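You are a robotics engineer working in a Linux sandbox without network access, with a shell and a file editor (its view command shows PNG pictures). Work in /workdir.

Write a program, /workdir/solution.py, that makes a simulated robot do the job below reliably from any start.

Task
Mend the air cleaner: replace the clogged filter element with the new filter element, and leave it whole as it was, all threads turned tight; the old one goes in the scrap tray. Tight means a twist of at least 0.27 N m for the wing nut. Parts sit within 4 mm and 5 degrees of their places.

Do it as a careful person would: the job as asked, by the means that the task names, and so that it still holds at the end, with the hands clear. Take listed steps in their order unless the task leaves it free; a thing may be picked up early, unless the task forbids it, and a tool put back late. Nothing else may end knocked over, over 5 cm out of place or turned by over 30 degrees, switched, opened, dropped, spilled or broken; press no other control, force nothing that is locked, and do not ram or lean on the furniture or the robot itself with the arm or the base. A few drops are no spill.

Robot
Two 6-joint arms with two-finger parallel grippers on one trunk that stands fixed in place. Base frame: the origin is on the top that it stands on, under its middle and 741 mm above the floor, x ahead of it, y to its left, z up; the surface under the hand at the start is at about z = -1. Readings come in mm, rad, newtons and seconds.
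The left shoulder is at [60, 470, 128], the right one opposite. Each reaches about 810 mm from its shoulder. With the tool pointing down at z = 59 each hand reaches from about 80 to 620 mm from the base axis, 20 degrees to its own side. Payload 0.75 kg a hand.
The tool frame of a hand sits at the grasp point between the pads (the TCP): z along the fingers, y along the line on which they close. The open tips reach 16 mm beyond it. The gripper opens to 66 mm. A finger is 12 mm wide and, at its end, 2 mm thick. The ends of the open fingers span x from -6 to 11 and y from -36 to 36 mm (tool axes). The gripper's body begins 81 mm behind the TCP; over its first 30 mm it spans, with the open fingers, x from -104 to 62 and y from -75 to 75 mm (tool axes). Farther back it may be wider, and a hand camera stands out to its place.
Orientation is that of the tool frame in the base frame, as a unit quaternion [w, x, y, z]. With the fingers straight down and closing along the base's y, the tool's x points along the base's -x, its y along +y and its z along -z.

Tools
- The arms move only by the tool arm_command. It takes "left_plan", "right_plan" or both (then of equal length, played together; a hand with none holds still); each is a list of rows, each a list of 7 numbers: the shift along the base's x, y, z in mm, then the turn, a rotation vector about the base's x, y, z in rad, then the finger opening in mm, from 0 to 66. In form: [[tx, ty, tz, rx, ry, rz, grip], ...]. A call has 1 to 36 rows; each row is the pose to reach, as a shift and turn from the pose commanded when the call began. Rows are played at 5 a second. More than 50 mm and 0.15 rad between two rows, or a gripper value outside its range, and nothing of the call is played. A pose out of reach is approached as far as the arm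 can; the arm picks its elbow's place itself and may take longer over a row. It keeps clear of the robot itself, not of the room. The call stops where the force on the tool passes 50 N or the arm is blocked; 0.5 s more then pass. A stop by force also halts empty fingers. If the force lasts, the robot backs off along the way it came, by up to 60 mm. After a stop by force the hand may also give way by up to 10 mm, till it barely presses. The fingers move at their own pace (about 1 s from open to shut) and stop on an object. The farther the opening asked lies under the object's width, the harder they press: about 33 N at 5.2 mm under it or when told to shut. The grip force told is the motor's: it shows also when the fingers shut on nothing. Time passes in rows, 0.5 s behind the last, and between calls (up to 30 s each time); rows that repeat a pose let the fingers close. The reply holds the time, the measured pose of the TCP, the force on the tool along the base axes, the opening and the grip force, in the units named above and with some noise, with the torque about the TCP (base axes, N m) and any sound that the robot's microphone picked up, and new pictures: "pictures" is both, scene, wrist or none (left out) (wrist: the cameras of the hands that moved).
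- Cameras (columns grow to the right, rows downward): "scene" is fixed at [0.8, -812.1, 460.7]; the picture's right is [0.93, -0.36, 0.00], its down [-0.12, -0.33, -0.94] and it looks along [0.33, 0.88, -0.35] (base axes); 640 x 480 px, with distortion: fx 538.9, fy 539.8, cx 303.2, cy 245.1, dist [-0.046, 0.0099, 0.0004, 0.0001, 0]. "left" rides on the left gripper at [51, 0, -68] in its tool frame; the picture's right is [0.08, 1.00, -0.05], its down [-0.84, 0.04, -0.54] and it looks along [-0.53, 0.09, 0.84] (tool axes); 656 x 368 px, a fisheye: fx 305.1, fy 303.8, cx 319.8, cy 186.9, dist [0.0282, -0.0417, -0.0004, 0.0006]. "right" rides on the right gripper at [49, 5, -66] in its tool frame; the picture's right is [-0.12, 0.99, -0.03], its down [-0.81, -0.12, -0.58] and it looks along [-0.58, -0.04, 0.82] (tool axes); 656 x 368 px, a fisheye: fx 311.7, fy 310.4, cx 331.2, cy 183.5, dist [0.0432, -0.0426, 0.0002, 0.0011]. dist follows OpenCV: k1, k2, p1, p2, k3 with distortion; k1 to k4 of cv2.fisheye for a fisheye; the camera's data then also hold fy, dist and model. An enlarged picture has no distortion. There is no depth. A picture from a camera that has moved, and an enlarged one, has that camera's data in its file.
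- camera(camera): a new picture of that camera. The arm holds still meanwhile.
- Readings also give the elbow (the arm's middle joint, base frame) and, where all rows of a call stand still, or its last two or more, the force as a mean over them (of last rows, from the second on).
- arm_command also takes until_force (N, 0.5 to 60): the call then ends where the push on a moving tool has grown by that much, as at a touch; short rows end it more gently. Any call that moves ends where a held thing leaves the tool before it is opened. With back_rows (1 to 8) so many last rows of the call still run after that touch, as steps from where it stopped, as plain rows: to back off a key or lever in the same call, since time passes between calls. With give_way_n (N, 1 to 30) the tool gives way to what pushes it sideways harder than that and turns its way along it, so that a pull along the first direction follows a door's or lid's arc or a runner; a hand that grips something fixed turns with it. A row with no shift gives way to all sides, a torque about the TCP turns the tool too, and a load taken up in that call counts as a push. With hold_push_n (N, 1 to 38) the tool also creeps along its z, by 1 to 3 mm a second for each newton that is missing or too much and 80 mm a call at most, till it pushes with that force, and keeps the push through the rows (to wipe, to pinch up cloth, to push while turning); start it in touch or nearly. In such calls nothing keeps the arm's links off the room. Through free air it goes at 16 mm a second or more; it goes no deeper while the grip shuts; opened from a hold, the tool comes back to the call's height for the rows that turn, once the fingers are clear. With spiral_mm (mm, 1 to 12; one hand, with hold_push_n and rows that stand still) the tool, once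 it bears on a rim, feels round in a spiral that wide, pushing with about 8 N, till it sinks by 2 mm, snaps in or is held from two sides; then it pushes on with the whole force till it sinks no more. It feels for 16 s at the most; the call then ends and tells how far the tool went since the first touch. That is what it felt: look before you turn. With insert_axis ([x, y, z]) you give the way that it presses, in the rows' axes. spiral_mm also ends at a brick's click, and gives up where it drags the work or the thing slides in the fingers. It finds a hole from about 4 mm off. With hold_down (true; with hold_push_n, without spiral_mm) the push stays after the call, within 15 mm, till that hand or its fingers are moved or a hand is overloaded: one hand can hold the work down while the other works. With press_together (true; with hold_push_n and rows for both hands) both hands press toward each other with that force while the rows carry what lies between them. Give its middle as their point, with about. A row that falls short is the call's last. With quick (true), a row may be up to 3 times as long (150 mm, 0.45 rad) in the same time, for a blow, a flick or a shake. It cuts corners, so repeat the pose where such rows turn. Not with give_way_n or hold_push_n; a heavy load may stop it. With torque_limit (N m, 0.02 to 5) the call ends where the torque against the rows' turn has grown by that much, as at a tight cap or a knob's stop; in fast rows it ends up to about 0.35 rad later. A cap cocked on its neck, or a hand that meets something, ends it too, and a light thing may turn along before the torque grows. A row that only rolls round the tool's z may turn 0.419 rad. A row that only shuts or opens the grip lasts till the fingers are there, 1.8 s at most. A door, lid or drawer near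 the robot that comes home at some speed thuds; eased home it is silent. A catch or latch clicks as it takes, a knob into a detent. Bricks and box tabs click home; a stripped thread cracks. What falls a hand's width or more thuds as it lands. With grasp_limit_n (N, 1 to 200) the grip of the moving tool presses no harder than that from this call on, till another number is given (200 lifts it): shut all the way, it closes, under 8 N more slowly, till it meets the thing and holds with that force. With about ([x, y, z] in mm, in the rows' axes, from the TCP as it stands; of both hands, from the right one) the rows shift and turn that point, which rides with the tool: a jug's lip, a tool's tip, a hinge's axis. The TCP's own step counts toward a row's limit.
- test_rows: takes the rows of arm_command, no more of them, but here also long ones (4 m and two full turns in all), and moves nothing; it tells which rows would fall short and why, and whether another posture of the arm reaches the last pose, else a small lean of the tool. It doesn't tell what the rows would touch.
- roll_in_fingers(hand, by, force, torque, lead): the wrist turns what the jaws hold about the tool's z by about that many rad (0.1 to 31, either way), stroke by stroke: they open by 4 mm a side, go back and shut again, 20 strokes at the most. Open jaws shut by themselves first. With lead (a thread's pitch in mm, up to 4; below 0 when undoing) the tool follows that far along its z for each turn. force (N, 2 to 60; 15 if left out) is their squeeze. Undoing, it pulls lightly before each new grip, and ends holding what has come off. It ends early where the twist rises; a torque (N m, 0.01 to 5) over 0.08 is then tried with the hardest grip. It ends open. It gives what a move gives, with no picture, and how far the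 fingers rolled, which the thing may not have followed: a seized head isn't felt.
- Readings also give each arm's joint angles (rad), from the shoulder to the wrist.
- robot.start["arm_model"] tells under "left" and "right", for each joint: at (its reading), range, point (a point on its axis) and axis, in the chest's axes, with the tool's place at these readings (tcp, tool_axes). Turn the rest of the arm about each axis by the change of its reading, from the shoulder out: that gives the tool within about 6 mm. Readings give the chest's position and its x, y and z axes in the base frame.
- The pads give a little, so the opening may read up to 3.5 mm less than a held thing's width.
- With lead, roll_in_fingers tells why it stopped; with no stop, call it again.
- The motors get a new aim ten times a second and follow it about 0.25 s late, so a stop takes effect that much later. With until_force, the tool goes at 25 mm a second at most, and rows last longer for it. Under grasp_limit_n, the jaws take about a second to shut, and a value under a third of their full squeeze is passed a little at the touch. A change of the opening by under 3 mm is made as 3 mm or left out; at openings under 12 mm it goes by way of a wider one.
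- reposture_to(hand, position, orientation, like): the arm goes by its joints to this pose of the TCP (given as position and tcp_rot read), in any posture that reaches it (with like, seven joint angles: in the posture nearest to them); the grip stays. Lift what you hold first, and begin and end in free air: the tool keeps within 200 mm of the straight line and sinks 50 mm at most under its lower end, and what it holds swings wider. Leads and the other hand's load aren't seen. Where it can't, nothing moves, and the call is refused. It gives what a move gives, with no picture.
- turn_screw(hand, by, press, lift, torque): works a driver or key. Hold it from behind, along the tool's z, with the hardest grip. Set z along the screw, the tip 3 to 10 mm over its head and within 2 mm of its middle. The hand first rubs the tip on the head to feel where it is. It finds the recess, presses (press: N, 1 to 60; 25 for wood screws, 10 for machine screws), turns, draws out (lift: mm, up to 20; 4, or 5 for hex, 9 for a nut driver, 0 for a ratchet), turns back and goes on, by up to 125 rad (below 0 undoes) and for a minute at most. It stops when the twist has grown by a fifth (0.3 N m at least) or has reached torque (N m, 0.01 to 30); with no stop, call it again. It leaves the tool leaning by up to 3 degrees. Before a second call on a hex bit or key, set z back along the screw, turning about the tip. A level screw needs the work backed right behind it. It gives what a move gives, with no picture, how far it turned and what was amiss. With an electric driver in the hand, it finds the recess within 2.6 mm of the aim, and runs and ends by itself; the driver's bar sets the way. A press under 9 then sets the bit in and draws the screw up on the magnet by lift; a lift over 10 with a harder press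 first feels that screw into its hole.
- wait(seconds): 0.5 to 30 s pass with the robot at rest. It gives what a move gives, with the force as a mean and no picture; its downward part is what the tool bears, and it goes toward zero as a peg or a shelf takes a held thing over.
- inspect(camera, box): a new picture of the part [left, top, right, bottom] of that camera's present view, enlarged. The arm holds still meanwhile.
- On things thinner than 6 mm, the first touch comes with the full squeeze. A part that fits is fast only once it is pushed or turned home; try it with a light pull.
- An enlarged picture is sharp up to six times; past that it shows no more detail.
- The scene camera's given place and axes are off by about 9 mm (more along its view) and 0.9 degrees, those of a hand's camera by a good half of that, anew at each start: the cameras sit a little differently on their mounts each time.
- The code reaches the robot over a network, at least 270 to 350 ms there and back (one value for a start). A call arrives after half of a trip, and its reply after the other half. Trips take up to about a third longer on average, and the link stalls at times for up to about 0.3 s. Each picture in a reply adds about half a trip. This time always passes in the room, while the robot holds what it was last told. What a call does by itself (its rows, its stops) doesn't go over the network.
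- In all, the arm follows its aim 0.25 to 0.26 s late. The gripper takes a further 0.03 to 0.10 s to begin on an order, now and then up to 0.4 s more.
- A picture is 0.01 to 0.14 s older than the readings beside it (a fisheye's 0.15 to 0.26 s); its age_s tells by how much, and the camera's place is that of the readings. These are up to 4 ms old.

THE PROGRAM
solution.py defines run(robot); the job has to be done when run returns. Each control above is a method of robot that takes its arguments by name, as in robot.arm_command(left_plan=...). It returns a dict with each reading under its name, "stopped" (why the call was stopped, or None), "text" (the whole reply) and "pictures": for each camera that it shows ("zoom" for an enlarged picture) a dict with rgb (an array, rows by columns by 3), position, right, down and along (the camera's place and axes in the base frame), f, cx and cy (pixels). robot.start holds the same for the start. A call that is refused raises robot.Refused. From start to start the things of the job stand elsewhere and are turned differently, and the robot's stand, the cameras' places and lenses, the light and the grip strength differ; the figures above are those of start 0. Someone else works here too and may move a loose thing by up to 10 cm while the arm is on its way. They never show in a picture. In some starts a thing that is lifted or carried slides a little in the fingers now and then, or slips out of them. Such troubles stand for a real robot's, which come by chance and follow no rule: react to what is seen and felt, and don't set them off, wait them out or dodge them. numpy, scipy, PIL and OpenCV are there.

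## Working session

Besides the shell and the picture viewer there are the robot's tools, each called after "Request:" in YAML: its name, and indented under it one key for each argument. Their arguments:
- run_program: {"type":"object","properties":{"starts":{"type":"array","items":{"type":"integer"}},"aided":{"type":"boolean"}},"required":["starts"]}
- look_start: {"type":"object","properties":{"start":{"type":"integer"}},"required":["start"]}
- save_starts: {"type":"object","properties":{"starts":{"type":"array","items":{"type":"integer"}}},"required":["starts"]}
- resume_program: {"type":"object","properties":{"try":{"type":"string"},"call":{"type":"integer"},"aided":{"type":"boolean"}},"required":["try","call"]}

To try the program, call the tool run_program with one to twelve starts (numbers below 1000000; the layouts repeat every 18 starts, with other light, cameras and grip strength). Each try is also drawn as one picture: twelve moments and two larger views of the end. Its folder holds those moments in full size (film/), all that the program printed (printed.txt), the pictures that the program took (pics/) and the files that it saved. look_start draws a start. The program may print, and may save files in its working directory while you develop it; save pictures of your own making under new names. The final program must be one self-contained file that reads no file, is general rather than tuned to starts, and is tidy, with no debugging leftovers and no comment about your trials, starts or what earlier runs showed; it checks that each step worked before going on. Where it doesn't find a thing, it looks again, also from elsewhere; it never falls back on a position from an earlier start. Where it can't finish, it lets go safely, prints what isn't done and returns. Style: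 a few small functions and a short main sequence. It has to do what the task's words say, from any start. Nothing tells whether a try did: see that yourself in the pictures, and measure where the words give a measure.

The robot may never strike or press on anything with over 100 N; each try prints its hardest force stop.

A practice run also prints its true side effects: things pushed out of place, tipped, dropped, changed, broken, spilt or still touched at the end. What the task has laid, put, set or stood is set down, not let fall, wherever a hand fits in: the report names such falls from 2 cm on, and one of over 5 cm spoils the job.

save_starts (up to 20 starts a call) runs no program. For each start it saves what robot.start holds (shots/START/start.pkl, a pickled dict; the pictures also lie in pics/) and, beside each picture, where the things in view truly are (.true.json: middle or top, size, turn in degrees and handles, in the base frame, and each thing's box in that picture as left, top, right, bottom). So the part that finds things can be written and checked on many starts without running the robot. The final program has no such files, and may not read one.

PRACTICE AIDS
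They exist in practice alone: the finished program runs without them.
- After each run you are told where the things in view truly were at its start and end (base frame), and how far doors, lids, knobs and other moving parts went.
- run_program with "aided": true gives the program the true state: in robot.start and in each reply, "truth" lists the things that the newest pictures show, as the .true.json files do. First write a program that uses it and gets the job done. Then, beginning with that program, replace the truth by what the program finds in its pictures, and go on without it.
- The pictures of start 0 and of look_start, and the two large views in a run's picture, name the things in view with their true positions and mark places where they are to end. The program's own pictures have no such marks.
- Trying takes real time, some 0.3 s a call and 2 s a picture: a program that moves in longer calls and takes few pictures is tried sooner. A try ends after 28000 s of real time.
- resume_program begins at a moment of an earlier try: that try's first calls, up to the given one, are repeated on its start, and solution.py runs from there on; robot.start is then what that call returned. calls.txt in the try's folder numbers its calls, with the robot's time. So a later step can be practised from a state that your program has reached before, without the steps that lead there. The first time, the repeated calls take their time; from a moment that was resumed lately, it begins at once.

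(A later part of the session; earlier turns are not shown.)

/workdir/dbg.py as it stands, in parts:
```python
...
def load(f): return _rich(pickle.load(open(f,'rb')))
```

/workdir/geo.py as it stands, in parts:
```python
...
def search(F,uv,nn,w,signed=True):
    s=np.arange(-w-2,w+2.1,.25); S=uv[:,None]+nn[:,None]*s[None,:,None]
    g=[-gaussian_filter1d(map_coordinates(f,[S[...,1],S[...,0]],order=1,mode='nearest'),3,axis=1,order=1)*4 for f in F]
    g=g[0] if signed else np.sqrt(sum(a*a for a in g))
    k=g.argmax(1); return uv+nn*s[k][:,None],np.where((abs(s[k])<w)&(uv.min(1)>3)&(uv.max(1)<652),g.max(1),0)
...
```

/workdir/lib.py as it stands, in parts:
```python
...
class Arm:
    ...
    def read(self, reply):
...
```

```bash
cd /workdir && cat src/f_handle.py; cat src/y_debug.py; cat lg.sh final.py build.sh
```

```text
# ---------------------------------------------------------------- handling

HAND_HULL = np.array([(x, y, z) for z, half, xs in ((16, 26, [4]), (-30, 50, [-20, 19]), (-58, 72, [-30, 24]),
                                                    (-55, 20, [70]), (-81, 75, np.linspace(-104, 62, 6)))
                      for x in xs for y in np.linspace(-half, half, 5)])
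IMPOSSIBLE = 100  # the cost of a pose that is out of reach or blocked


def obstacles(cell):
    """What stands on the table, as upright cylinders (middle of the top, radius)."""
    loose = [(part.pose.p + UP * part.height, part.radius) for part in cell.parts
             if part.pose and part.pose.p[2] < cell.table + 15]
    robot = [(UP * 90, 45), (np.array([-25, 0, 400]), 20)] + [(arm.shoulder, 100) for arm in cell.arms]
    return [(cell.top, 62 * cell.scale), (cell.tray, 100)] + robot + loose


def crowding(cell, points, work):
    """The cost of having these points near to the things beside the place of work."""
    near = (1 - cell.clutter.query(points[:, :2])[0] / 25).clip(0) * (points[:, 2] < 290)
    cost = min(near.sum(), 12)
    for top, radius in obstacles(cell):
        if flat_distance(work, top) > radius or work[2] < top[2] - 75:
            gap = np.maximum(flat_distance(points, top) - radius, points[:, 2] - top[2]).min()
            cost += max(0, 25 - gap) / 4 + IMPOSSIBLE * (gap < 3 and top[2] > 100)
    return cost


def travel(cell, arm, pose, grip=None):
    """Go to the pose, crossing the table higher than all that stands on it."""
    cell.make_room_for(arm)
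    hang = TIP_Z + (arm.load.height + 0.2 * arm.load.radius if arm.load else 10)
    height = cell.on_axis(STUD_TIP)[2] + hang + 15
    way = [end.raised(height - end.p[2]) for end in (arm.pose, pose) if end.p[2] < height - 5]
    swept = np.vstack([forward(arm.shoulder, q + arm.offsets)(HAND_HULL) for q in arm.path(pose, 22)])
    direct = flat_distance(arm.pose.p, pose.p) < 25 and crowding(cell, swept, pose(TIPS)) < IMPOSSIBLE
    for goal in [pose] if direct else way + [pose]:
        if not arm.move(arm.eased(goal), grip if flat_distance(goal.p, pose.p) < 1 else None, step=22):
            raise Trouble(f"the {arm.name} arm was stopped on its way")


def strain(cell, arm, tool):
    """How awkward a pose of the tool is."""
    q = arm.joints(tool)
    stretch = length(tool.p - HAND * tool.R[:, 2] - arm.shoulder)
    cost = 0.3 * q[5] ** 2 + q[3] ** 2 + max(0, stretch - 540) / 15 + IMPOSSIBLE * (not arm.reaches(tool, 0.6))
    return cost + crowding(cell, tool(HAND_HULL), tool(TIPS))


def tool_for(cell, arm, pose, held, yaws=ALL_ROUND):
    """The easiest pose of the tool that has the part at the pose, turned by any of the yaws."""
    return min((pose @ Pose(R=rot_z(yaw)) @ held.inverse() for yaw in yaws), key=lambda tool: strain(cell, arm, tool))


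def usual_hold(part, lean=0.0, side=1):
    """The part's pose in the tool frame when it is held with the tool leaning about the closing line."""
    pads = [0, side * part.grasp_offset, part.grasp_height + 5 * abs(np.sin(lean))]
    return (Pose(pads, rot_y(-lean) @ DOWN) @ Pose(-PADS)).inverse()


def plan_grasp(cell, arm, part, goal):
    """The most upright pose of the tool on the part that also serves at the goal."""
    yaws = (0, np.pi) if isinstance(part, Nut) else ALL_ROUND
    ends = [part.pose] + [Pose(goal)] * (not isinstance(part, Nut))
    rise = 0 if part.grasp_offset else (part.entry - part.seat) * cell.scale
    for lean in [*np.arange(0, 0.75, 0.05), *np.arange(-0.1, -0.6, -0.1)]:
        choices = []
        for held in (usual_hold(part, lean, side) for side in (1, -1)):
            tools = [tool_for(cell, arm, end.raised(rise), held, yaws) for end in ends]
            choices.append((sum(strain(cell, arm, tool) for tool in tools), tools[0].raised(-rise)))
        cost, tool = min(choices, key=lambda choice: choice[0])
        if cost < IMPOSSIBLE:
            note("grasp", part.name, arm.name, "lean", lean, "cost", cost, arm.joints(tool))
            return tool
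    raise Trouble(f"the {part.name} is out of reach")


def viewpoint(cell, arm, aim, back, roll):
    """The cost and the pose of a look at the aim from that far, or from as far as the hand needs."""
    choices = []
    for far in range(back, max(back + 1, 240), 25):
        tool = arm.eased(arm.aimed(aim, far, 0, roll), UP * far, 0.7)
        sight = np.linspace(tool(arm.mount.p), aim, 5)[1:4]
        cost = crowding(cell, tool(HAND_HULL), aim) + crowding(cell, sight, aim) / 10
        choices.append((cost + far / 15 + 0.3 * roll ** 2, tool))
    return min(choices, key=lambda choice: choice[0])


def look_down(cell, arm, aim, back, radius):
    """Views of a place from two sides."""
    costs, tools = zip(*(viewpoint(cell, arm, aim, back, roll) for roll in np.linspace(-2.4, 2.4, 7)))
    first = np.add(costs[:-2], costs[2:]).argmin()
    if first != 2 or tools[first].p[2] > aim[2] + back + 5: note("  viewpoint", first, np.array(costs), tools[first].p[2] - aim[2], tools[first + 2].p[2] - aim[2])
    views = []
    for tool in sorted((tools[first], tools[first + 2]), key=lambda tool: abs(arm.joints(tool)[5] - arm.q[5])):
        travel(cell, arm, tool, 66)
        views.append(arm.zoom(aim, radius))
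    return views


def look_closely(cell, arm, part, place):
    """Measure the part if it lies about there."""
    for _ in range(2):
        back = 130 if part.large else 65
        views = look_down(cell, arm, place + UP * part.height / 2, back, 1.25 * part.radius + 24)
        pose, score = part.measure(views, place)
        note("measured " + part.name, score, pose.p, pose.p - place, np.degrees(pose.tilt), show=(views[0], part.outlines, pose), keep=views[1]); truth(part.name.split()[0])
        if score < part.least_score:
            return False
        place, before = part.under(pose), place
        if length(place - before) < 12:
            break
    part.pose = pose.raised(max(0, cell.table - 1.5 - place[2]))
    return True


def ground(cell, part, places):
    """The places at the height where the part would come to rest."""
    off_axis = flat_distance(places, cell.top) / cell.scale
    on_cleaner = cell.on_axis(part.seat + 8 if part.large else -13)[2]
    return np.c_[places[:, :2], np.where(off_axis < 60, on_cleaner, cell.table)]


def likely_places(cell, part):
    """Places where the part may be: where it was, then what shows farther and farther from there."""
    if cell.open_table is None:
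        for views in wide_views(cell):
            yield from part.hints(views, box([280, 0, cell.table], (230, 600, 0), 8))
        return
    last = part.pose.p
    if last[2] > cell.table + 50:
        yield cell.on_axis(part.seat)
    yield ground(cell, part, last[None])[0]
    places = ground(cell, part, cell.open_table)
    reach = np.min([flat_distance(places, arm.shoulder) for arm in cell.arms], 0)
    aims = places[(reach > 190) & (reach < 560) & (cell.clutter.query(places[:, :2])[0] > 60)]
    for _ in range(20):
        aim = aims[flat_distance(aims, last).argmin()]
        views = look_down(cell, cell.nearest_arm(aim), np.r_[aim[:2], cell.table], 250, 140 + part.radius)
        note("search", aim, show=(views[0],), keep=views[1]); truth(part.name.split()[0])
        yield from part.hints(views, places[flat_distance(places, aim) < 170])
        aims = aims[flat_distance(aims, aim) > 150]
        if not len(aims):
            return


def locate(cell, part, goal):
    """Find the part anew, and give the arm that suits it and the goal best."""
    for _ in range(3):
        try:
            for place in likely_places(cell, part):
                arm = cell.nearest_arm(place, goal)
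                if flat_distance(arm.shoulder, place) < FULL_REACH and look_closely(cell, arm, part, place):
                    return arm
        except Trouble as trouble:
            note("TROUBLE", trouble)
            free_hands(cell)
    raise Trouble(f"the {part.name} was not found")


def check_hold(arm):
    """See how the part sits in the fingers."""
    part = arm.load
    view = arm.zoom((arm.pose @ arm.held)(UP * part.height * 0.7), 1.2 * part.radius + 14)
    view.pose = view.tool.inverse() @ view.pose
    held, score = part.measure_held(view, arm.grasped)
    note("held " + part.name, score, arm.opening, held.p, arm.held.step_to(held) * [1, 1, 1, 57, 57, 57], show=(view, part.outlines, held), keep=arm.grasped); truth(part.name.split()[0])
    if score > 0.3:
        arm.held = held
    part.pose = arm.pose @ arm.held


def close_on(cell, arm, part, tool, width):
    """Come down on the part, if it still lies there, and grip it where it has that width."""
    travel(cell, arm, tool.raised(32), 66)
    view = arm.zoom(part.pose(UP * part.height * 0.7), 1.2 * part.radius + 14)
    pose, score = part.match([view], [part.pose.R], part.pose.p, (3, 3, 0), [2, 2, 1, 0.01, 0.01, 0.01])
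    note("hover " + part.name, score, pose.p - part.pose.p, show=(view, part.outlines, pose)); truth(part.name.split()[0])
    if score < part.least_score:
        raise Trouble(f"the {part.name} is no longer where it was")
    arm.set_grip(width + 22)
    if not arm.move(tool, step=5):
        raise Trouble(f"the hand met something on its way to the {part.name}")
    arm.correct(tool, flat=1.2, height=1.5 if part.large else 1.0)
    if not 0.7 * width < arm.set_grip(0, grasp_limit_n=200) < 1.2 * width + 3:
        raise Trouble(f"the fingers missed the {part.name}")
    arm.has(part, arm.pose)


def take(cell, arm, part, goal):
    """Pick the part up, clear of the stud if it is on it."""
    tool = plan_grasp(cell, arm, part, goal)
    close_on(cell, arm, part, tool, part.width)
    on_stud = flat_distance(part.pose.p, cell.top) < 45
    rise = cell.on_axis(STUD_TIP)[2] - part.pose.p[2] + 12 if on_stud else 25
    arm.command([arm.joints(arm.eased(tool.raised(z), arm.held.p)) for z in np.arange(3, rise + 4, 4)], contact=True)
    check_hold(arm)


def lower(arm, tool, above, below):
    """Step down towards the pose till something bears the load; gives how high over the pose that is."""
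    least = np.inf
    for z in np.arange(above, -below, -2.5):
        whole = arm.move(arm.eased(tool.raised(z), arm.held.p, 0.5), step=2, contact=True)
        height = arm.pose(arm.held.p)[2] - tool(arm.held.p)[2]
        least = min(least, arm.support)
        if not whole or height - z > 8 or arm.support > max(least, 3) + (7 if height - z > 2.2 else 13):
            break
    note("lowered", z, height, arm.support, least)
    return height


def let_go(arm):
    """Open the fingers and draw them out upwards."""
    part, arm.load = arm.load, None
    arm.set_grip(arm.opening + 16)
    arm.move(arm.eased(arm.pose.raised(part.height + 12)), step=6)


def set_down(cell, arm, place, above=8):
    """Set the load down at the place; False if something is in the way."""
    part = arm.load
    travel(cell, arm, tool_for(cell, arm, Pose(place), arm.held).raised(above + 22))
    check_hold(arm)
    tool = tool_for(cell, arm, Pose(place), arm.held)
    arm.settle(arm.eased(tool.raised(above + 2)), step=8, point=arm.held.p, flat=2.5, height=3)
    if lower(arm, tool, above, 25) > 14:
        arm.move(arm.eased(arm.pose.raised(25)), step=8)
        return False
    let_go(arm)
    part.pose = Pose(np.r_[part.pose.p[:2], place[2]])
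    return True


def put_aside(cell, arm):
    part = arm.load
    for _ in range(3):
        if part.aside is not None and set_down(cell, arm, part.aside):
            return
        choose_places(cell, arm, [part])
    raise Trouble(f"there is no room to put the {part.name} down")


def stand_up(cell, arm, part):
    """Right a part that lies on its side: take it with the hand leaning one way, and set it down leaning the other."""
    pads = part.pose(UP * part.waist)
    level = Pose([*pads[:2], max(pads[2], part.under(part.pose)[2] + 6.5)], rot_z(part.pose.yaw - np.pi / 2))
    grasps = [(lean, level @ Pose(R=rot_y(lean) @ DOWN @ rot_z(roll)) @ Pose(-PADS))
              for lean in (0.55, 0, -0.3, -0.55) for roll in (0, np.pi)]
    lean, tool = min(grasps, key=lambda grasp: strain(cell, arm, grasp[1]) - 40 * grasp[0])
    note("stand up", lean, strain(cell, arm, tool), arm.joints(tool))
    if strain(cell, arm, tool) > IMPOSSIBLE:
        raise Trouble(f"the {part.name} is out of reach")
    close_on(cell, arm, part, tool, 1.95 * part.radius)
    swing = 1.2 if lean > 0 else 0
    arm.grasped = arm.held = tool.inverse() @ level @ Pose(R=rot_y(swing)) @ Pose(-UP * 0.8 * part.radius)
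    put_aside(cell, arm)


def offers(cell, arm, yaws=ALL_ROUND):
    """Lower the load towards its seat, each time a little elsewhere; gives the tool's pose with the load seated."""
    part = arm.load
    seat = Pose(cell.on_axis(part.seat))
    above = (part.entry - part.seat) * cell.scale + 5
    clear = (STUD_TIP - part.seat) * cell.scale + 14 + 0.15 * part.radius
    travel(cell, arm, arm.eased(tool_for(cell, arm, seat, arm.held, yaws).raised(clear), arm.held.p))
    check_hold(arm)
    for shift in ((0, 0), (0, 0), (2, 0), (-2, 0), (0, 2), (0, -2)):
        tool = tool_for(cell, arm, seat, arm.held, yaws)
        tool = tool.shifted(tool.R @ [*shift, 0] * [1, 1, 0])
        now = part.pose.p[2] - seat.p[2]
        way = [arm.eased(tool.raised(z), arm.held.p, 0.5) for z in np.linspace(max(now, above), above, 12)]
        arm.move(way[0], step=5)
        arm.command([arm.joints(pose) for pose in way[1:]])
        arm.correct(way[-1], arm.held.p, flat=0.8, height=3)
        lower(arm, tool, above - 2.5, 12)
        check_hold(arm)
        note("offered", part.name, part.pose.p - seat.p, np.degrees(part.pose.tilt))
        yield tool


def is_seated(cell, part, within=3.0, tilt=0.07):
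    return length(part.pose.p - cell.on_axis(part.seat)) < within and part.pose.tilt < tilt


def put_on(cell, arm):
    """Lower the load over the stud onto its seat."""
    for _ in offers(cell, arm):
        if is_seated(cell, arm.load, 6, 0.2):
            return let_go(arm)
    raise Trouble(f"the {arm.load.name} would not go onto its seat")


def see_tray(cell, arm):
    """Look, past the load if there is one, at where the tray is now."""
    for roll in (0, 0.8, -0.8, 1.6, -1.6):
        pose = arm.aimed(cell.tray, 250, 0.15, roll)
        travel(cell, arm, pose @ Pose(arm.held.p * [0, 2, 0]) if arm.load else pose)
        view = arm.zoom(cell.tray, 260)
        tray = tray_in([view], cell.tray[2])
        note("tray now", tray, show=(view,)); truth("tray")
        if tray is not None:
            cell.tray = tray
            return
    find_tray(cell)


def put_in_tray(cell, arm):
    for _ in range(4):
        see_tray(cell, arm)
        floor = cell.tray - UP * (TRAY_HEIGHT - 4)
        room_for_finger = 0.08 * (floor - tool_for(cell, arm, Pose(floor), arm.held).p) * [1, 1, 0]
        if set_down(cell, arm, floor + room_for_finger, TRAY_HEIGHT + 6):
            return
    raise Trouble(f"the {arm.load.name} would not go into the tray")


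def free_hands(cell):
    """Put down what the hands hold, and take them up."""
    for arm in cell.arms:
        try:
            if arm.load:
                put_aside(cell, arm)
        except Trouble as trouble:
            note("TROUBLE", trouble)
            if arm.load:
                raise
        if arm.pose.p[2] < 230:
            arm.set_grip(max(arm.opening + 16, 36))
            arm.move(arm.eased(arm.pose.raised(45)), step=8)


def bring(cell, part, goal, put, is_there, get=take):
    """Carry the part to the goal, as often as it takes till it is seen there."""
    for _ in range(9):
        arm = locate(cell, part, goal)
        try:
            if part.pose.tilt > 1:
                stand_up(cell, arm, part)
            elif is_there(arm):
                return
            else:
                get(cell, arm, part, goal)
                put(cell, arm)
        except Trouble as trouble:
            note("TROUBLE", trouble); truth(part.name.split()[0])
            free_hands(cell)
    raise Trouble(f"the {part.name} could not be brought to its place")


def take_off(cell, part, get=take):
    def on_table(arm):
        return not part.fell and part.pose.p[2] < cell.table + 10

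    bring(cell, part, part.aside, put_aside, on_table, get)


def scrap(cell, part):
    def in_tray(arm):
        if part.fell or part.pose.p[2] > cell.table + 12 or part.pose.tilt > 0.1:
            return False
        see_tray(cell, arm)
        return flat_distance(part.pose.p, cell.tray) < 45

    bring(cell, part, cell.tray, put_in_tray, in_tray)


def fit_on(cell, part):
    bring(cell, part, cell.on_axis(part.seat), put_on, lambda arm: not part.fell and is_seated(cell, part))

# DEBUG
import pickle as _pk, time as _tm, os as _os
np.set_printoptions(precision=2, suppress=True, linewidth=200)
_N = [0, 0, 0.0, {}]
def _log(*a, **k):
    with open('log.txt', 'a') as f: print(*a, file=f)
def _fmt(a): return round(float(a), 2) if isinstance(a, (float, np.floating)) else a
def _plain(o):
    if isinstance(o, Pose): return ('Pose', o.p, o.R)
    if isinstance(o, View): return ('View', {k: _plain(v) for k, v in o.__dict__.items() if k not in ('features', 'rgb', 'clear')}, cv2.imencode('.jpg', o.rgb, [1, 97, cv2.IMWRITE_JPEG_SAMPLING_FACTOR, cv2.IMWRITE_JPEG_SAMPLING_FACTOR_444])[1], cv2.imencode('.png', o.clear)[1])
    if isinstance(o, (list, tuple)): return [_plain(v) for v in o]
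    if isinstance(o, dict): return {k: _plain(v) for k, v in o.items()}
    return o
def _rich(o):
    if isinstance(o, tuple) and o[0] == 'Pose': return Pose(o[1], o[2])
    if isinstance(o, tuple) and o[0] == 'View':
        v = View.__new__(View); v.__dict__.update(_rich(o[1])); v.features = {}; v.rgb = cv2.imdecode(o[2], 1); v.clear = cv2.imdecode(o[3], 0) if len(o) > 3 else np.pad(np.ones(v.size[::-1] - 6, np.uint8), 3); return v
    if isinstance(o, list): return [_rich(v) for v in o]
    if isinstance(o, dict): return {k: _rich(v) for k, v in o.items()}
    return o
def _draw(show):
    v = show[0]; im = cv2.convertScaleAbs(v.rgb[..., ::-1], alpha=1.3)
    for outs, pose in zip(show[1::2], show[2::2]):
        for o in outs:
            for u in o.seen(v, pose)[1]: cv2.circle(im, tuple(int(a) for a in u.round()), 1, (0, 255, 0), -1)
    return im
def note(*a, show=None, keep=None):
    _N[0] += 1
    _log(f'#{_N[0]} c{_N[1]} t{_N[2]:.0f}', *map(_fmt, a), flush=True)
    _os.makedirs('dbg', exist_ok=True); name = f'dbg/{_N[0]:03d}_' + str(a[0]).replace(' ', '_')
    if show:
        cv2.imwrite(name + '.jpg', _draw(show))
        keep = dict(view=show[0], poses=list(show[2::2]), keep=keep)
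    if keep is not None: _pk.dump(_plain(dict(data=keep, truth=_N[3], cell={k: v for k, v in _C[0].__dict__.items() if k in ('top', 'scale')})), open(name + '.pkl', 'wb'))
_C = [None]
class Spy:
    def __init__(s, r):
        s.r = r; s.start = r.start; s.Refused = r.Refused
        for t in r.start.get('truth') or []: _N[3][t['name']] = t
    def __getattr__(s, n):
        def f(**k):
            r = getattr(s.r, n)(**k); _N[1] += 1; _N[2] = r.get('time', _N[2])
            for t in r.get('truth') or []: _N[3][t['name']] = t
            if n not in ('camera', 'inspect'):
                odd = [l for l in r['text'].split('\n') if not l.startswith(('time', 'left_', 'right_', 'chest', 'left joints', 'right joints', 'stops so far'))]
                if odd or r['stopped']: _log(f'  ! c{_N[1]} t{_N[2]:.0f}', str(r['stopped'] or odd)[:130], flush=True)
            return r
        return f
def truth(*names):
    for n, t in _N[3].items():
        if any(w in n for w in names): _log('   truth', n, t.get('centre'), 'yaw', t['yaw'], 'tilt', t.get('tilt'), t.get('foot_top_z'))
def checkpoint(cell, name):
    arms = [{k: (cell.parts.index(v) if k == 'load' and v else v) for k, v in a.__dict__.items() if k not in ('robot', 'reply')} for a in cell.arms]
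    _pk.dump(_plain(dict(cell={k: v for k, v in cell.__dict__.items() if k not in ('arms', 'parts')}, parts=[p.pose for p in cell.parts], arms=arms, n=_N)), open(f'ck_{name}.pkl', 'wb'))
    _log('CHECKPOINT', name, 'call', _N[1])
def restore(robot, path):
    d = _rich(_pk.load(open(path, 'rb'))); cell = Cell.__new__(Cell); cell.__dict__.update(d['cell']); cell.arms = []; _N[:] = d['n']
    cell.parts = make_parts(cell.scale)
    for p, q in zip(cell.parts, d['parts']): p.pose = q
    for a in d['arms']:
        arm = Arm.__new__(Arm); arm.__dict__.update(a); arm.robot = robot; arm.reply = robot.start; cell.arms.append(arm)
        if arm.load is not None: arm.load = cell.parts[arm.load]
    _C[0] = cell
    return cell
def _trace(arm, q0, targets, lag, contact):
    with open('trace.pkl', 'ab') as f: _pk.dump(dict(call=_N[1], t=_N[2], arm=arm.name, q0=q0, targets=np.array(targets), q=arm.q, led=lag, lag=arm.lag, err=arm.slack_error.copy(), contact=contact, force=arm.reply[arm.name + '_wrist_force'], moment=arm.reply[arm.name + '_moment']), f)
def guarded(f):
    def g(robot):
        import traceback
        try: f(robot)
        except Exception as e: _log(traceback.format_exc()); print('FAILED', repr(e)[:200])
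    return g
#!/bin/sh
# lg.sh RUN FROMPATTERN [N]
sed -n "/${2:-.}/,\$p" /workdir/runs/$1/log.txt | grep -v "^  File\|^    [a-z~^ ]\|^Traceback\|^$" | sed 's/  */ /g; s/\[ /[/g; s/ \]/]/g; s/^#[0-9]* //; s/ t[0-9]* / /' | awk '/^ truth/{sub(/ truth [a-z ]*/," T");printf "%s",$0;next}{printf "\n%s",$0}' | cut -c1-190 | tail -${3:-400}; echo
import glob,re
s=''.join(open(f).read() for f in sorted(glob.glob('/workdir/src/*.py')) if 'y_debug' not in f)
out=[]
for l in s.split('\n'):
    t=l.strip()
    if re.match(r'(note|_trace|truth|checkpoint)\(',t) or re.match(r'if .*: note\(',t) or t in('q0 = self.q','p0 = self.pose','@guarded') or t.endswith('# DBG'): continue
    l=re.sub(r'; (note|truth|checkpoint)\(.*$','',l)
    out.append(l)
s='\n'.join(out)
s=s.replace('cell = _C[0] = Cell(Spy(robot))','cell = Cell(robot)').replace('Refused as e:','Refused:')
s=s.replace('pose, score = part.match([view], [part.pose.R]','_, score = part.match([view], [part.pose.R]')
s=re.sub(r'except Trouble as trouble:(?=\n\s+(free_hands|if arm.load))','except Trouble:',s)
s=re.sub(r'\n+(# -{20,})',r'\n\n\n\1',s)
open('/workdir/solution.py','w').write(s)
assert not re.search(r'note\(|truth|checkpoint|_trace|Spy|_C\[',s)
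print(len(s.split('\n')),'lines; longest',max(map(len,s.split('\n'))))
cd /workdir; cat src/[a-y]_*.py > lib.py; cat src/[a-z]_*.py > solution.py; python3 -c "import solution"
```

View /workdir/runs/027_start101/film.png

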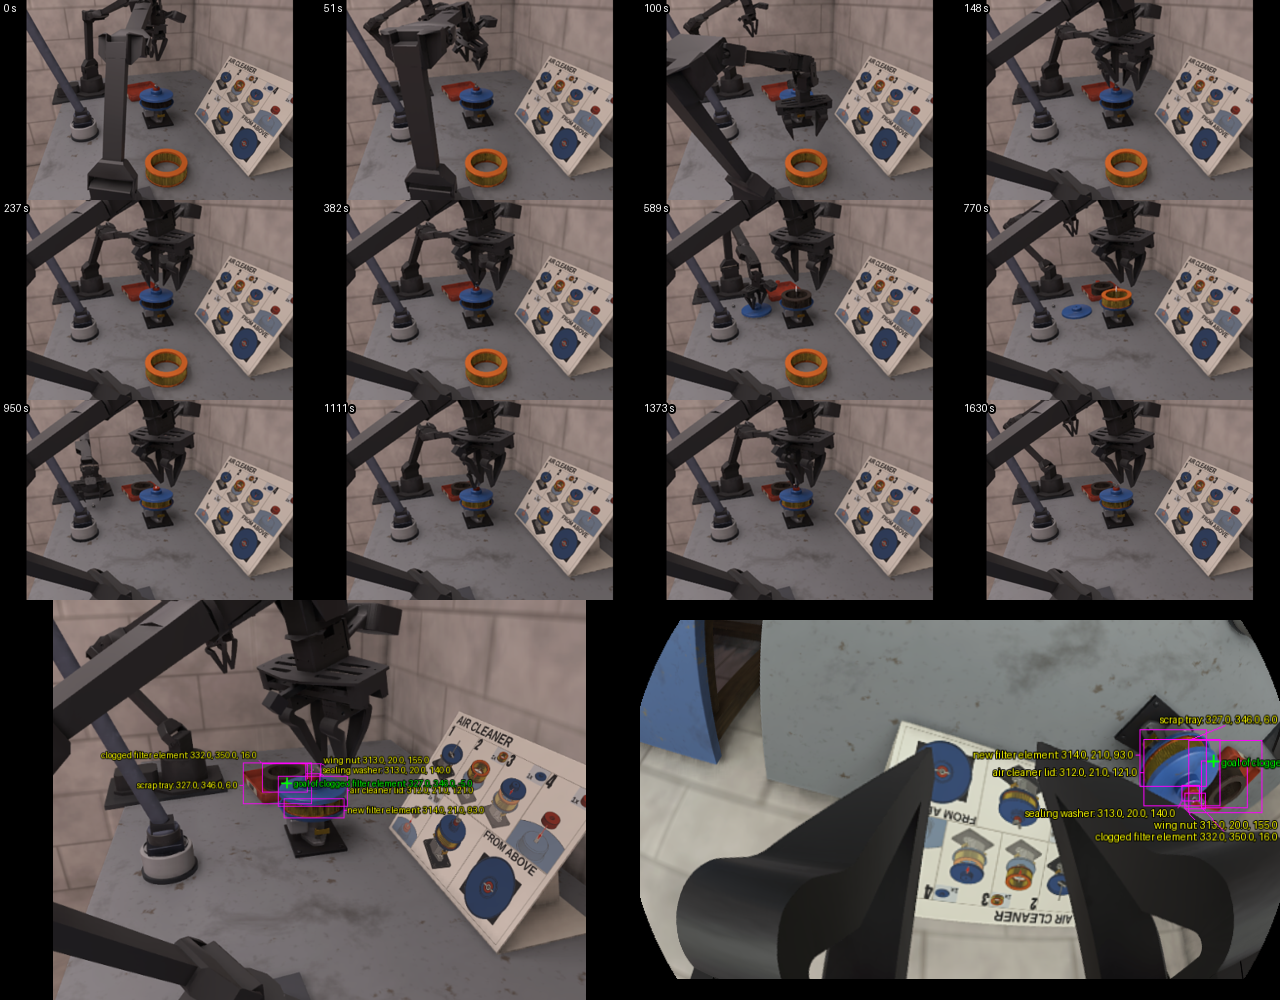

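```bash
cd /workdir && cp -r src src_v27 && ./build.sh && wc -l solution.py
```

```text
1594 solution.py
```

Request:
run_program:
  starts: [101,110,111]
  aided: true

```text
start 101: the program ran to its end; ended at 1524 s after 876 calls; force stops 0; side effects: none; picture: runs/028_start101/film.png
truly, at the start (base frame, mm): new filter element middle [235.0, -315.0, 13.0], turned 39.0 degrees; air cleaner lid middle [313.0, 20.0, 121.0], turned -95.0 degrees; sealing washer middle [313.0, 20.0, 140.0], turned -95.0 degrees; wing nut middle [313.0, 20.0, 155.0], turned -95.0 degrees; clogged filter element middle [313.0, 20.0, 93.0], turned -95.0 degrees; scrap top [327.0, 346.0, -5.0], turned -84.0 degrees; scrap tray middle [327.0, 346.0, 6.0], turned -84.0 degrees; air cleaner leaflet middle [571.0, -217.0, 124.0], turned -94.0 degrees
truly, at the end (base frame, mm): new filter element middle [314.0, 21.0, 93.0], turned 101.0 degrees; air cleaner lid middle [312.0, 19.0, 121.0], turned -97.0 degrees; sealing washer middle [313.0, 20.0, 140.0], turned -95.0 degrees; wing nut middle [313.0, 20.0, 155.0], turned -110.0 degrees; clogged filter element middle [332.0, 350.0, 16.0], turned -47.0 degrees; scrap top [327.0, 346.0, -5.0], turned -84.0 degrees; scrap tray middle [327.0, 346.0, 6.0], turned -84.0 degrees

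start 110: the program ran to its end; ended at 1260 s after 750 calls; force stops 0; side effects: none; picture: runs/028_start110/film.png
truly, at the start (base frame, mm): new filter element middle [267.0, -240.0, 19.0], turned 62.0 degrees; air cleaner lid middle [340.0, 51.0, 128.0], turned -89.0 degrees; sealing washer middle [340.0, 51.0, 147.0], turned -89.0 degrees; wing nut middle [340.0, 51.0, 163.0], turned -34.0 degrees; clogged filter element middle [340.0, 51.0, 100.0], turned -89.0 degrees; scrap top [316.0, 375.0, 1.0], turned -75.0 degrees; scrap tray middle [316.0, 375.0, 12.0], turned -75.0 degrees; air cleaner leaflet middle [564.0, -210.0, 135.0], turned -82.0 degrees
truly, at the end (base frame, mm): new filter element middle [340.0, 52.0, 100.0], turned 105.0 degrees; air cleaner lid middle [340.0, 50.0, 128.0], turned -89.0 degrees; sealing washer middle [341.0, 51.0, 147.0], turned -83.0 degrees; wing nut middle [340.0, 51.0, 162.0], turned -49.0 degrees; clogged filter element middle [316.0, 379.0, 22.0], turned -58.0 degrees; scrap top [316.0, 375.0, 1.0], turned -75.0 degrees; scrap tray middle [316.0, 375.0, 12.0], turned -75.0 degrees

start 111: the program ran to its end; ended at 1215 s after 684 calls; force stops 0; side effects: none; picture: runs/028_start111/film.png
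truly, at the start (base frame, mm): new filter element middle [259.0, -286.0, 19.0], turned 173.0 degrees; air cleaner lid middle [382.0, 19.0, 125.0], turned -84.0 degrees; sealing washer middle [382.0, 19.0, 143.0], turned -84.0 degrees; wing nut middle [382.0, 19.0, 157.0], turned -84.0 degrees; clogged filter element middle [382.0, 19.0, 97.0], turned -84.0 degrees; scrap top [322.0, 362.0, 2.0], turned -77.0 degrees; scrap tray middle [322.0, 362.0, 13.0], turned -77.0 degrees
truly, at the end (base frame, mm): new filter element middle [384.0, 20.0, 97.0], turned -94.0 degrees; air cleaner lid middle [383.0, 18.0, 125.0], turned -81.0 degrees; sealing washer middle [383.0, 19.0, 143.0], turned -81.0 degrees; wing nut middle [382.0, 19.0, 162.0], turned -68.0 degrees; clogged filter element middle [320.0, 355.0, 23.0], turned -114.0 degrees; scrap top [322.0, 361.0, 2.0], turned -77.0 degrees; scrap tray middle [322.0, 361.0, 14.0], turned -77.0 degrees; air cleaner leaflet middle [625.0, -265.0, 123.0], turned -77.0 degrees
Stopped: a place is out of reach. Not done: screw on the wing nut, tighten the wing nut.
The hands are not clear: a place is out of reach.
```

```bash
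cd /workdir && ./lg.sh 028_start111 "CHECKPOINT fit_on_sea" 60; echo; grep -n "TROUBLE\|^  !" runs/028_start101/log.txt runs/028_start110/log.txt | cut -c1-200 | head -30
```

```text
CHECKPOINT fit_on_sea call 586
c591 measured wing nut 0.55 [198.21 212.1 -0.06] [-0.05 0. 1.9] 0.09 T[196.0, 215.0, 9.0] yaw 129.0 tilt 0 [-2.0, 19.0]
c591 grasp wing nut left lean 0.0 cost 0.02 [-1.11 0.07 2.26 0.07 0.81 -0.2]
c593 hover wing nut 0.51 [-0.16 -0.11 -0.14] T[196.0, 215.0, 9.0] yaw 129.0 tilt 0 [-2.0, 19.0]
c602 held wing nut 0.47 12.9 [3.57 0.23 17.65] [-0. 0.23 -0.12 0. 0. 0.34] T[197.0, 213.0, 35.0] yaw 129.0 tilt 0 [25.0, 46.0]
c607 held wing nut 0.45 12.9 [3.57 0.1 17.85] [-0. -0.13 0.2 0. -0. 0.64] T[382.0, 21.0, 182.0] yaw -97.0 tilt 9 [169.0, 195.0]
c612 lowered 4.48 6.17 16.4 -6.8
c613 held wing nut 0.47 12.9 [3.57 0.04 18.] [-0. -0.06 0.15 0. 0. 0.1] T[382.0, 20.0, 163.0] yaw -96.0 tilt 6 [151.0, 175.0]
c613 offered wing nut [0.07 -0.66 6.02] 5.92
c616 held wing nut 0.52 12.9 [3.57 0.1 17.51] [0. 0.06 -0.49 -0. -0. -1.28] T[382.0, 20.0, 164.0] yaw -10.0 tilt 10 [151.0, 177.0]
c624 pull 15 17.32 3.0 12.9
c635 lowered -3.02 6.46 10.1 -1.8
c636 held wing nut 0.46 12.9 [3.57 -0.07 17.94] [-0. -0.07 0.43 -0. 0. 0.86] T[382.0, 20.0, 163.0] yaw -97.0 tilt 5 [151.0, 175.0]
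c636 offered wing nut [0.09 -0.57 6.04] 5.7
c639 held wing nut 0.33 12.9 [3.57 -0. 16.01] [0. 0.07 -1.92 0.02 0.11 -32.49] T[380.0, 19.0, 165.0] yaw -11.0 tilt 15 [151.0, 180.0]
c647 pull 15 14.63 -7.8 12.9
c653 lowered 6.98 9.43 17.9 -7.8
c654 held wing nut 0.44 12.9 [3.57 0.08 18.03] [-0. 0.08 2.01 -0.02 -0.11 33.36] T[382.0, 19.0, 164.0] yaw -130.0 tilt 11 [151.0, 178.0]
c654 offered wing nut [-0.93 -1.48 7.42] 6.68
c657 held wing nut 0.39 13.3 [3.57 0.78 21.54] [0. 0.71 3.51 0.02 0.13 -39.15] T[381.0, 18.0, 165.0] yaw -10.0 tilt 11 [151.0, 179.0]
c666 pull 17 23.52 -7.0 13.3
c676 lowered -3.02 3.15 14.4 -7.2
c677 held wing nut 0.31 12.9 [3.57 -0.44 22.31] [0. -0.44 0.77 0.02 0.09 -25.91] T[382.0, 20.0, 164.0] yaw -136.0 tilt 8 [152.0, 176.0]
c677 offered wing nut [1.69 0.64 2.43] 6.38
 ! c679 ['left hand out of reach, approached as far as the arm can: row 19 (row 19: joint 6 at its end (1 is at the shoulder); short by 2.
c680 held wing nut 0.36 12.9 [3.57 0.65 21.85] [0. 1.1 -0.46 -0.02 -0.08 24.26] T[384.0, 20.0, 165.0] yaw -50.0 tilt 8 [152.0, 178.0]
c680 TROUBLE a place is out of reach T[384.0, 20.0, 165.0] yaw -50.0 tilt 8 [152.0, 178.0]
c682 STOPPED a place is out of reach
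c684 grip shift 51.9 [0.24 1.04 -2.29]
```

```bash
cd /workdir && ./lg.sh 028_start101 "CHECKPOINT fit_on_sea" 400 | grep -v twist | head -60; cat tr.py
```

```text
CHECKPOINT fit_on_sea call 557
c557 viewpoint 1 [7.79 5.1 4.68 4.33 5.94 6.89 9.5] 65.0 65.0
c562 measured wing nut 0.52 [47.86 249.44 -11.18] [-0.3 0.24 0.59] 0.09 T[55.0, 245.0, 2.0] yaw 91.0 tilt 0 [-9.0, 12.0]
c562 grasp wing nut left lean 0.0 cost 0.0 [-1.59 -0.1 2.52 -0.07 0.7 -0.03]
c564 hover wing nut 0.69 [-0.01 0.12 0.08] T[55.0, 245.0, 2.0] yaw 91.0 tilt 0 [-9.0, 12.0]
c573 held wing nut 0.53 13.4 [3.44 0.3 18.01] [0. 0.3 0.18 -0. -0. 0.87] T[56.0, 245.0, 28.0] yaw 92.0 tilt 0 [17.0, 39.0]
c578 held wing nut 0.52 13.4 [3.44 0.27 17.53] [0. -0.03 -0.49 -0. -0. 0.1] T[312.0, 21.0, 180.0] yaw -103.0 tilt 1 [169.0, 191.0]
c586 lowered -2.8 5.98 16.1 3.0
c587 held wing nut 0.54 13.4 [3.44 0.34 16.07] [-0. 0.07 -1.45 0. 0. 0.15] T[313.0, 20.0, 162.0] yaw -103.0 tilt 0 [152.0, 173.0]
c587 offered wing nut [-0.72 -0.62 7.44] 0.57
c590 held wing nut 0.44 13.4 [3.44 0.26 14.63] [0. -0.08 -1.44 -0. -0. -0.51] T[313.0, 20.0, 161.0] yaw -17.0 tilt 0 [151.0, 172.0]
c591 pull 1 0.1 -23.4 13.4
c598 measured wing nut 0.69 [303.86 20.53 150.24] [0.34 -0.3 5.82] 0.32 T[313.0, 20.0, 161.0] yaw -17.0 tilt 0 [151.0, 172.0]
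CHECKPOINT screw_on_win call 598
c600 nut 0.62 [0.16 0.08 5.92] 160.92 T[313.0, 20.0, 161.0] yaw -17.0 tilt 0 [151.0, 172.0]
c605 gripped 13.4 -0.74
c618 nut 0.67 [-0.13 -0.16 5.88] 143.59 T[313.0, 20.0, 161.0] yaw 145.0 tilt 0 [150.0, 171.0]
c624 gripped 13.4 -0.44
c636 nut 0.72 [-0.05 -0.06 5.12] 143.91 T[313.0, 20.0, 160.0] yaw -35.0 tilt 0 [150.0, 171.0]
c642 gripped 13.4 -0.44
c654 nut 0.69 [-0.13 -0.17 4.4] 143.52 T[313.0, 20.0, 160.0] yaw 145.0 tilt 0 [149.0, 170.0]
c659 gripped 13.4 -0.44
c670 grip shift 60 [-0.03 -0. 4.47]
c671 nut 0.73 [-0.1 -0.14 3.81] 144.11 T[313.0, 20.0, 159.0] yaw -35.0 tilt 0 [149.0, 170.0]
c676 grip shift 0 [0.02 -0.21 3.81]
c676 gripped 13.4 -0.45
c688 nut 0.63 [-0.08 -0.11 3.95] 143.4 T[313.0, 20.0, 159.0] yaw 145.0 tilt 0 [148.0, 169.0]
c693 gripped 13.4 -0.44
c704 grip shift 60 [-0.41 -0.87 3.93]
c705 nut 0.67 [-0.01 -0.02 2.71] 143.68 T[313.0, 20.0, 158.0] yaw -35.0 tilt 0 [148.0, 169.0]
c710 grip shift 0 [-0.01 -0.58 2.13]
c710 gripped 13.4 -0.44
c722 nut 0.64 [-0.04 -0.05 2.49] 143.77 T[313.0, 20.0, 158.0] yaw 145.0 tilt 0 [147.0, 168.0]
c727 gripped 13.4 -0.44
c739 nut 0.59 [-0.11 -0.15 2.5] 143.85 T[313.0, 20.0, 157.0] yaw -35.0 tilt 0 [147.0, 168.0]
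c744 gripped 13.4 -0.44
c756 nut 0.68 [-0.03 -0.05 1.53] 143.72 T[313.0, 20.0, 157.0] yaw 145.0 tilt 0 [146.0, 167.0]
c761 grip shift 0 [0.23 -1.6 2.05]
c761 gripped 13.4 -0.44
c773 nut 0.69 [-0.05 -0.07 1.05] 143.41 T[313.0, 20.0, 156.0] yaw -35.0 tilt 0 [146.0, 167.0]
c778 gripped 13.4 -0.44
c790 nut 0.62 [-0.12 -0.16 0.89] 143.64 T[313.0, 20.0, 156.0] yaw 145.0 tilt 0 [145.0, 166.0]
c795 gripped 25.9 -0.44
c798 nut 0.61 [0.18 0.24 -0.55] 143.51 T[313.0, 20.0, 156.0] yaw 145.0 tilt 0 [145.0, 166.0]
c803 gripped 13.4 -0.44
c814 grip shift 60 [0.3 -0.42 -2.88]
c815 nut 0.7 [-0.02 -0.03 -0.31] 143.99 T[313.0, 20.0, 155.0] yaw -35.0 tilt 0 [145.0, 166.0]
c820 grip shift 0 [1. -1.39 3.41]
c820 gripped 27.0 -0.45
c822 grip shift 60 [0.09 0.66 -2.3]
c823 nut 0.54 [0.26 0.36 -1.66] 144.16 T[313.0, 20.0, 155.0] yaw -35.0 tilt 0 [145.0, 166.0]
c828 grip shift 0 [0.26 -1.23 3.35]
c828 gripped 13.4 -0.45
c853 nut 0.64 [0.03 -0.05 -0.75] 73.63 T[313.0, 20.0, 155.0] yaw -105.0 tilt 0 [145.0, 166.0]
c859 gripped 13.4 -2.36
c870 nut 0.51 [-0.26 0.47 -0.8] 68.73 T[313.0, 20.0, 155.0] yaw -110.0 tilt 0 [145.0, 166.0]
CHECKPOINT tighten_win call 870
c872 grip shift 76.0 [-0.07 -0.46 -2.78]

import pickle,sys,numpy as np
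from lib import *
def trace(run):
    out=[]
    with open(f'runs/{run}/trace.pkl','rb') as f:
        while True:
            try: out.append(pickle.load(f))
            except EOFError: return out
def I(v): return ' '.join(f'{x*1000:4.0f}' for x in np.clip(v,-0.999,9.999))
if __name__=='__main__':
    print('call n c | last step | q-target | lag | err low | err high | Fz')
    for d in trace(sys.argv[1]):
        if int(sys.argv[2])<=d['call']<=int(sys.argv[3]):
            T=np.vstack([d['q0'],d['targets']])
            print(d['call'],len(d['targets']),int(d['contact']),'|',I((T[-1]-T[0])[:5]),'|',I((d['q']-T[-1])[:5]),'|',I(d['lag'][:5]),'|',I(d['err'][0][:3]),'|',I(d['err'][1][:3]),'|',round(d['force'][2]))
```

```bash
cd /workdir; cat > catch.py <<'E'
import glob,re,sys,numpy as np
for d in sorted(sum([glob.glob('runs/'+a) for a in sys.argv[1:]],[])):
    try: L=open(d+'/log.txt').read().split('\n')
    except: continue
    top=[l for l in L if ' cleaner [' in l]
    if not top: continue
    p=np.array(re.search(r'\[(.*?)\]',top[0]).group(1).split(),float)
    dist=min(np.hypot(p[0]-60,p[1]-470),np.hypot(p[0]-60,p[1]+470))
    out=[]
    for i,l in enumerate(L):
        if 'offered wing nut' in l:
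            t0=re.search(r'yaw (\S+) tilt (\d+)',L[i-1])
            nxt=[m for m in L[i+1:i+7] if 'truth wing' in m]
            t1=re.search(r'yaw (\S+) tilt (\d+)',nxt[0]) if nxt else None
            out.append(f"{t0.group(2) if t0 else '?'}>{t1.group(2) if t1 else '?'}")
    if out: print(d[5:],round(dist),round(p[2]),' '.join(out))
E
python3 catch.py '02[12468]_*' | sort -k2 -n | awk '{printf "%s | ", $0; if (NR%3==0) print ""}'
```

```text
022_start34 431 147 0>0 | 026_start52 431 150 0>0 | 021_start12 436 132 0>0 | 
026_start48 437 131 0>0 | 024_start46 447 145 0>0 | 022_start28 448 144 0>0 | 
021_start17 459 144 0>0 | 026_start53 459 144 0>0 | 021_start15 463 139 0>0 | 
026_start51 463 138 0>0 | 024_start49 477 139 0>0 | 026_start67 477 141 0>0 | 
022_start22 485 148 0>0 | 024_start40 486 148 0>0 | 022_start32 498 149 0>0 | 
026_start50 499 148 0>0 | 021_start2 502 145 0>0 | 024_start38 503 143 0>0 | 
028_start110 503 143 0>0 | 024_start43 504 152 0>0 | 022_start25 505 150 0>0 | 
022_start29 511 136 1>0 | 026_start47 511 136 0>0 | 028_start101 511 135 0>0 | 
022_start18 517 131 0>0 | 024_start36 517 129 0>0 | 026_start54 517 130 0>0 | 
026_start55 524 133 0>0 | 024_start37 525 132 0>0 | 024_start42 531 128 0>0 | 
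021_start6 532 128 0>0 | 024_start44 532 134 0>0 | 021_start8 533 134 0>0 | 
024_start45 546 150 0>0 | 026_start63 546 148 0>0 | 026_start59 555 136 0>0 | 
022_start23 556 136 0>0 | 024_start39 556 142 4>7 0>0 | 024_start41 556 135 0>0 | 
026_start57 556 140 4>15 12>0 | 028_start111 556 140 6>10 5>15 11>11 8>8 | 
```

```bash
cd /workdir && ls shots | wc -l; python3 - <<'E'
import glob,json,numpy as np,pickle
rows=[]
for d in glob.glob('shots/*'):
    n=int(d.split('/')[1])
    for f in glob.glob(d+'/**/*.true.json',recursive=True):
        T=json.load(open(f))
        T=T if isinstance(T,list) else T.get('things') or T.get('truth') or list(T.values())[0]
        t=[t for t in T if isinstance(t,dict) and t.get('name')=='wing nut']
        if t:
            p=t[0]['centre']; dist=min(np.hypot(p[0]-60,p[1]-470),np.hypot(p[0]-60,p[1]+470))
            rows.append((round(np.hypot(dist,p[2]+212-128)),n,n%18,round(dist),p[2])); break
for r in sorted(rows)[-12:]: print(r)
s=pickle.load(open(glob.glob('shots/*/start.pkl')[0],'rb')); print(s['arm_model']['left']['range'])
E
```

```text
18
(546, 4, 4, 485, 167.0)
(561, 2, 2, 504, 163.0)
(562, 7, 7, 501, 170.0)
(566, 14, 14, 508, 165.0)
(568, 0, 0, 519, 146.0)
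(569, 11, 11, 516, 155.0)
(570, 1, 1, 520, 148.0)
(576, 6, 6, 529, 143.0)
(582, 8, 8, 532, 152.0)
(603, 9, 9, 547, 169.0)
(604, 3, 3, 554, 157.0)
(607, 5, 5, 559, 153.0)
[[-3.05433, 3.05433], [-1.81514, 1.22173], [0.0, 0.0], [0.03491, 3.10669], [-3.05433, 3.05433], [-1.8326, 2.19911], [-3.05433, 3.05433]]
```

```bash
cd /workdir && for r in 024_start41 026_start59 022_start23 024_start45 026_start63 024_start39 026_start57; do echo "== $r"; ./lg.sh $r "CHECKPOINT fit_on_sea" | sed -n '1,/CHECKPOINT screw/p' | grep "held wing\|offered\|lowered\|pull" | tail -n +2 | cut -c1-150 | sed 's/wing nut//' ; done
```

```text
== 024_start41
c485 held  0.45 13.0 [4.97 0.04 18.8] [0.06 -0.26 0.09 0.06 0.19 0.87] T[399.0, 27.0, 175.0] yaw -95.0 tilt 7 [163.0, 188.0]
c494 lowered -3.01 4.5 21.5 -8.1
c495 held  0.45 13.2 [4.9 -0.43 18.36] [-0.07 -0.47 -0.44 -0.09 -0.21 -0.43] T[399.0, 26.0, 157.0] yaw -94.0 tilt 0 [147.0, 167.0]
c495 offered  [0.47 -0.74 4.96] 4.79
c498 held  0.35 13.4 [5.66 0.99 18.47] [0.76 1.41 0.11 0.03 -0.16 -26.63] T[399.0, 26.0, 156.0] yaw -12.0 tilt 0 [146.0, 167.0]
c502 pull 7 1.04 -26.9 13.4
== 026_start59
c474 held  0.62 13.0 [4.11 0.41 18.24] [-0. 0.26 0.38 0. 0. -0.78] T[399.0, 27.0, 176.0] yaw -96.0 tilt 7 [164.0, 189.0]
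c483 lowered -5.53 3.14 6.4 -8.6
c484 held  0.39 13.1 [4.11 -0.16 19.64] [0. -0.56 1.4 -0. -0. 0.69] T[399.0, 26.0, 157.0] yaw -96.0 tilt 0 [147.0, 167.0]
c484 offered  [0.51 -0.84 1.78] 5.09
c487 held  0.43 13.9 [4.11 1.03 17.67] [0. 1.19 -1.97 0.01 -0.01 1.31] T[399.0, 26.0, 156.0] yaw -16.0 tilt 0 [146.0, 167.0]
c489 pull 3 0.13 -18.2 13.7
== 022_start23
c482 held  0.57 13.0 [4.52 0.3 18.43] [0.07 -0.11 0. -0.08 0.07 0.34] T[398.0, 28.0, 176.0] yaw -96.0 tilt 7 [164.0, 188.0]
c493 lowered -3.02 3.74 12.0 -11.3
c494 held  0.5 13.2 [5.23 -0.23 17.99] [0.71 -0.53 -0.44 0.03 -0.04 -1.05] T[399.0, 26.0, 157.0] yaw -94.0 tilt 0 [147.0, 167.0]
c494 offered  [0.37 -1.19 4.26] 4.98
c497 held  0.33 13.7 [5.75 1.02 18.48] [0.52 1.25 0.49 0.11 -0.14 -29.12] T[399.0, 26.0, 156.0] yaw -15.0 tilt 0 [146.0, 167.0]
c500 pull 5 0.28 -28.8 13.7
== 024_start45
c514 held  0.61 13.9 [4.16 0.46 17.58] [0.07 0.19 0.03 0.04 0.11 -0.69] T[357.0, 13.0, 191.0] yaw -99.0 tilt 6 [178.0, 204.0]
c523 lowered -5.07 3.69 -1.3 -8.9
c524 held  0.54 14.0 [4.66 0.07 16.57] [0.49 -0.39 -1.01 -0.11 -0.14 0.68] T[359.0, 12.0, 174.0] yaw -100.0 tilt 0 [163.0, 185.0]
c524 offered  [-0.1 -0.28 4.73] 3.61
c527 held  0.36 14.2 [4.36 1.24 17.15] [-0.3 1.17 0.58 0. 0.03 -30.25] T[359.0, 12.0, 173.0] yaw -15.0 tilt 0 [162.0, 184.0]
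c530 pull 5 0.51 -25.0 14.2
== 026_start63
c526 held  0.5 13.9 [4.22 0.48 17.] [-0. 0.22 -0.27 -0. 0. -0.72] T[359.0, 14.0, 195.0] yaw -99.0 tilt 8 [181.0, 208.0]
c535 lowered -0.05 5.0 21.0 -10.2
c536 held  0.53 14.1 [4.22 -0.39 17.9] [0. -0.87 0.9 -0. -0. 0.7] T[359.0, 12.0, 174.0] yaw -100.0 tilt 0 [163.0, 185.0]
c536 offered  [0.03 -0.59 4.14] 4.78
c539 held  0.41 14.3 [4.22 0.82 16.64] [0. 1.21 -1.26 -0.3 0.12 -27.95] T[359.0, 12.0, 173.0] yaw -15.0 tilt 0 [162.0, 184.0]
c543 pull 7 4.74 -22.1 14.3
== 024_start39
c559 held  0.47 12.9 [3.83 0.07 16.98] [0.19 -0.23 -0.23 -0.06 0.09 1.07] T[382.0, 21.0, 183.0] yaw -97.0 tilt 8 [170.0, 195.0]
c565 lowered 1.97 5.39 12.2 -7.4
c566 held  0.6 12.9 [4.52 0.28 17.48] [0.7 0.21 0.5 0.01 -0.14 -0.88] T[382.0, 20.0, 163.0] yaw -96.0 tilt 4 [151.0, 175.0]
c566 offered  [-0.23 -0.52 4.93] 5.42
c569 held  0.57 12.9 [4.98 0.33 17.26] [0.45 0.05 -0.22 0.27 0.03 -0.42] T[382.0, 20.0, 164.0] yaw -11.0 tilt 7 [152.0, 177.0]
c577 pull 15 16.23 -6.4 12.9
c585 lowered -0.53 4.64 18.5 -6.8
c586 held  0.36 13.3 [6.09 -0.01 17.32] [1.11 -0.01 0.06 0.07 -0. -0.93] T[382.0, 19.0, 162.0] yaw -97.0 tilt 0 [152.0, 173.0]
c586 offered  [0.33 -1.06 4.67] 5.84
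c589 held  0.39 13.7 [6.62 0.73 17.16] [0.53 0.74 -0.16 -0.05 0.21 -30.33] T[382.0, 19.0, 162.0] yaw -16.0 tilt 0 [151.0, 172.0]
c592 pull 5 0.11 -24.2 13.7
== 026_start57
c512 held  0.54 12.9 [4.06 0.55 18.07] [-0. 0.1 0.04 0. 0. -1.37] T[382.0, 20.0, 182.0] yaw -97.0 tilt 9 [169.0, 195.0]
c520 lowered -0.52 5.08 17.0 -8.3
c521 held  0.53 12.9 [4.06 0.56 17.31] [0. 0.01 -0.76 -0.02 -0. -2.24] T[382.0, 19.0, 163.0] yaw -96.0 tilt 4 [152.0, 174.0]
c521 offered  [-0.58 -1.02 5.83] 5.88
c524 held  0.42 12.9 [4.06 0.4 16.53] [0. -0.17 -0.78 0.02 -0. 1.92] T[380.0, 20.0, 166.0] yaw -14.0 tilt 15 [151.0, 181.0]
c532 pull 15 15.11 -8.0 12.9
c540 lowered -0.52 8.14 13.1 -5.5
c541 held  0.39 12.9 [4.06 0.34 14.64] [0. 0.34 -1.89 0. -0. 0.16] T[383.0, 21.0, 165.0] yaw -99.0 tilt 12 [151.0, 179.0]
c541 offered  [0.12 -0.48 9.99] 6.35
c544 held  0.32 13.7 [4.06 0.74 17.72] [-0. 0.4 3.08 0.11 -0.01 27.27] T[382.0, 19.0, 162.0] yaw -18.0 tilt 0 [152.0, 172.0]
c548 pull 7 0.23 -30.6 13.7
```

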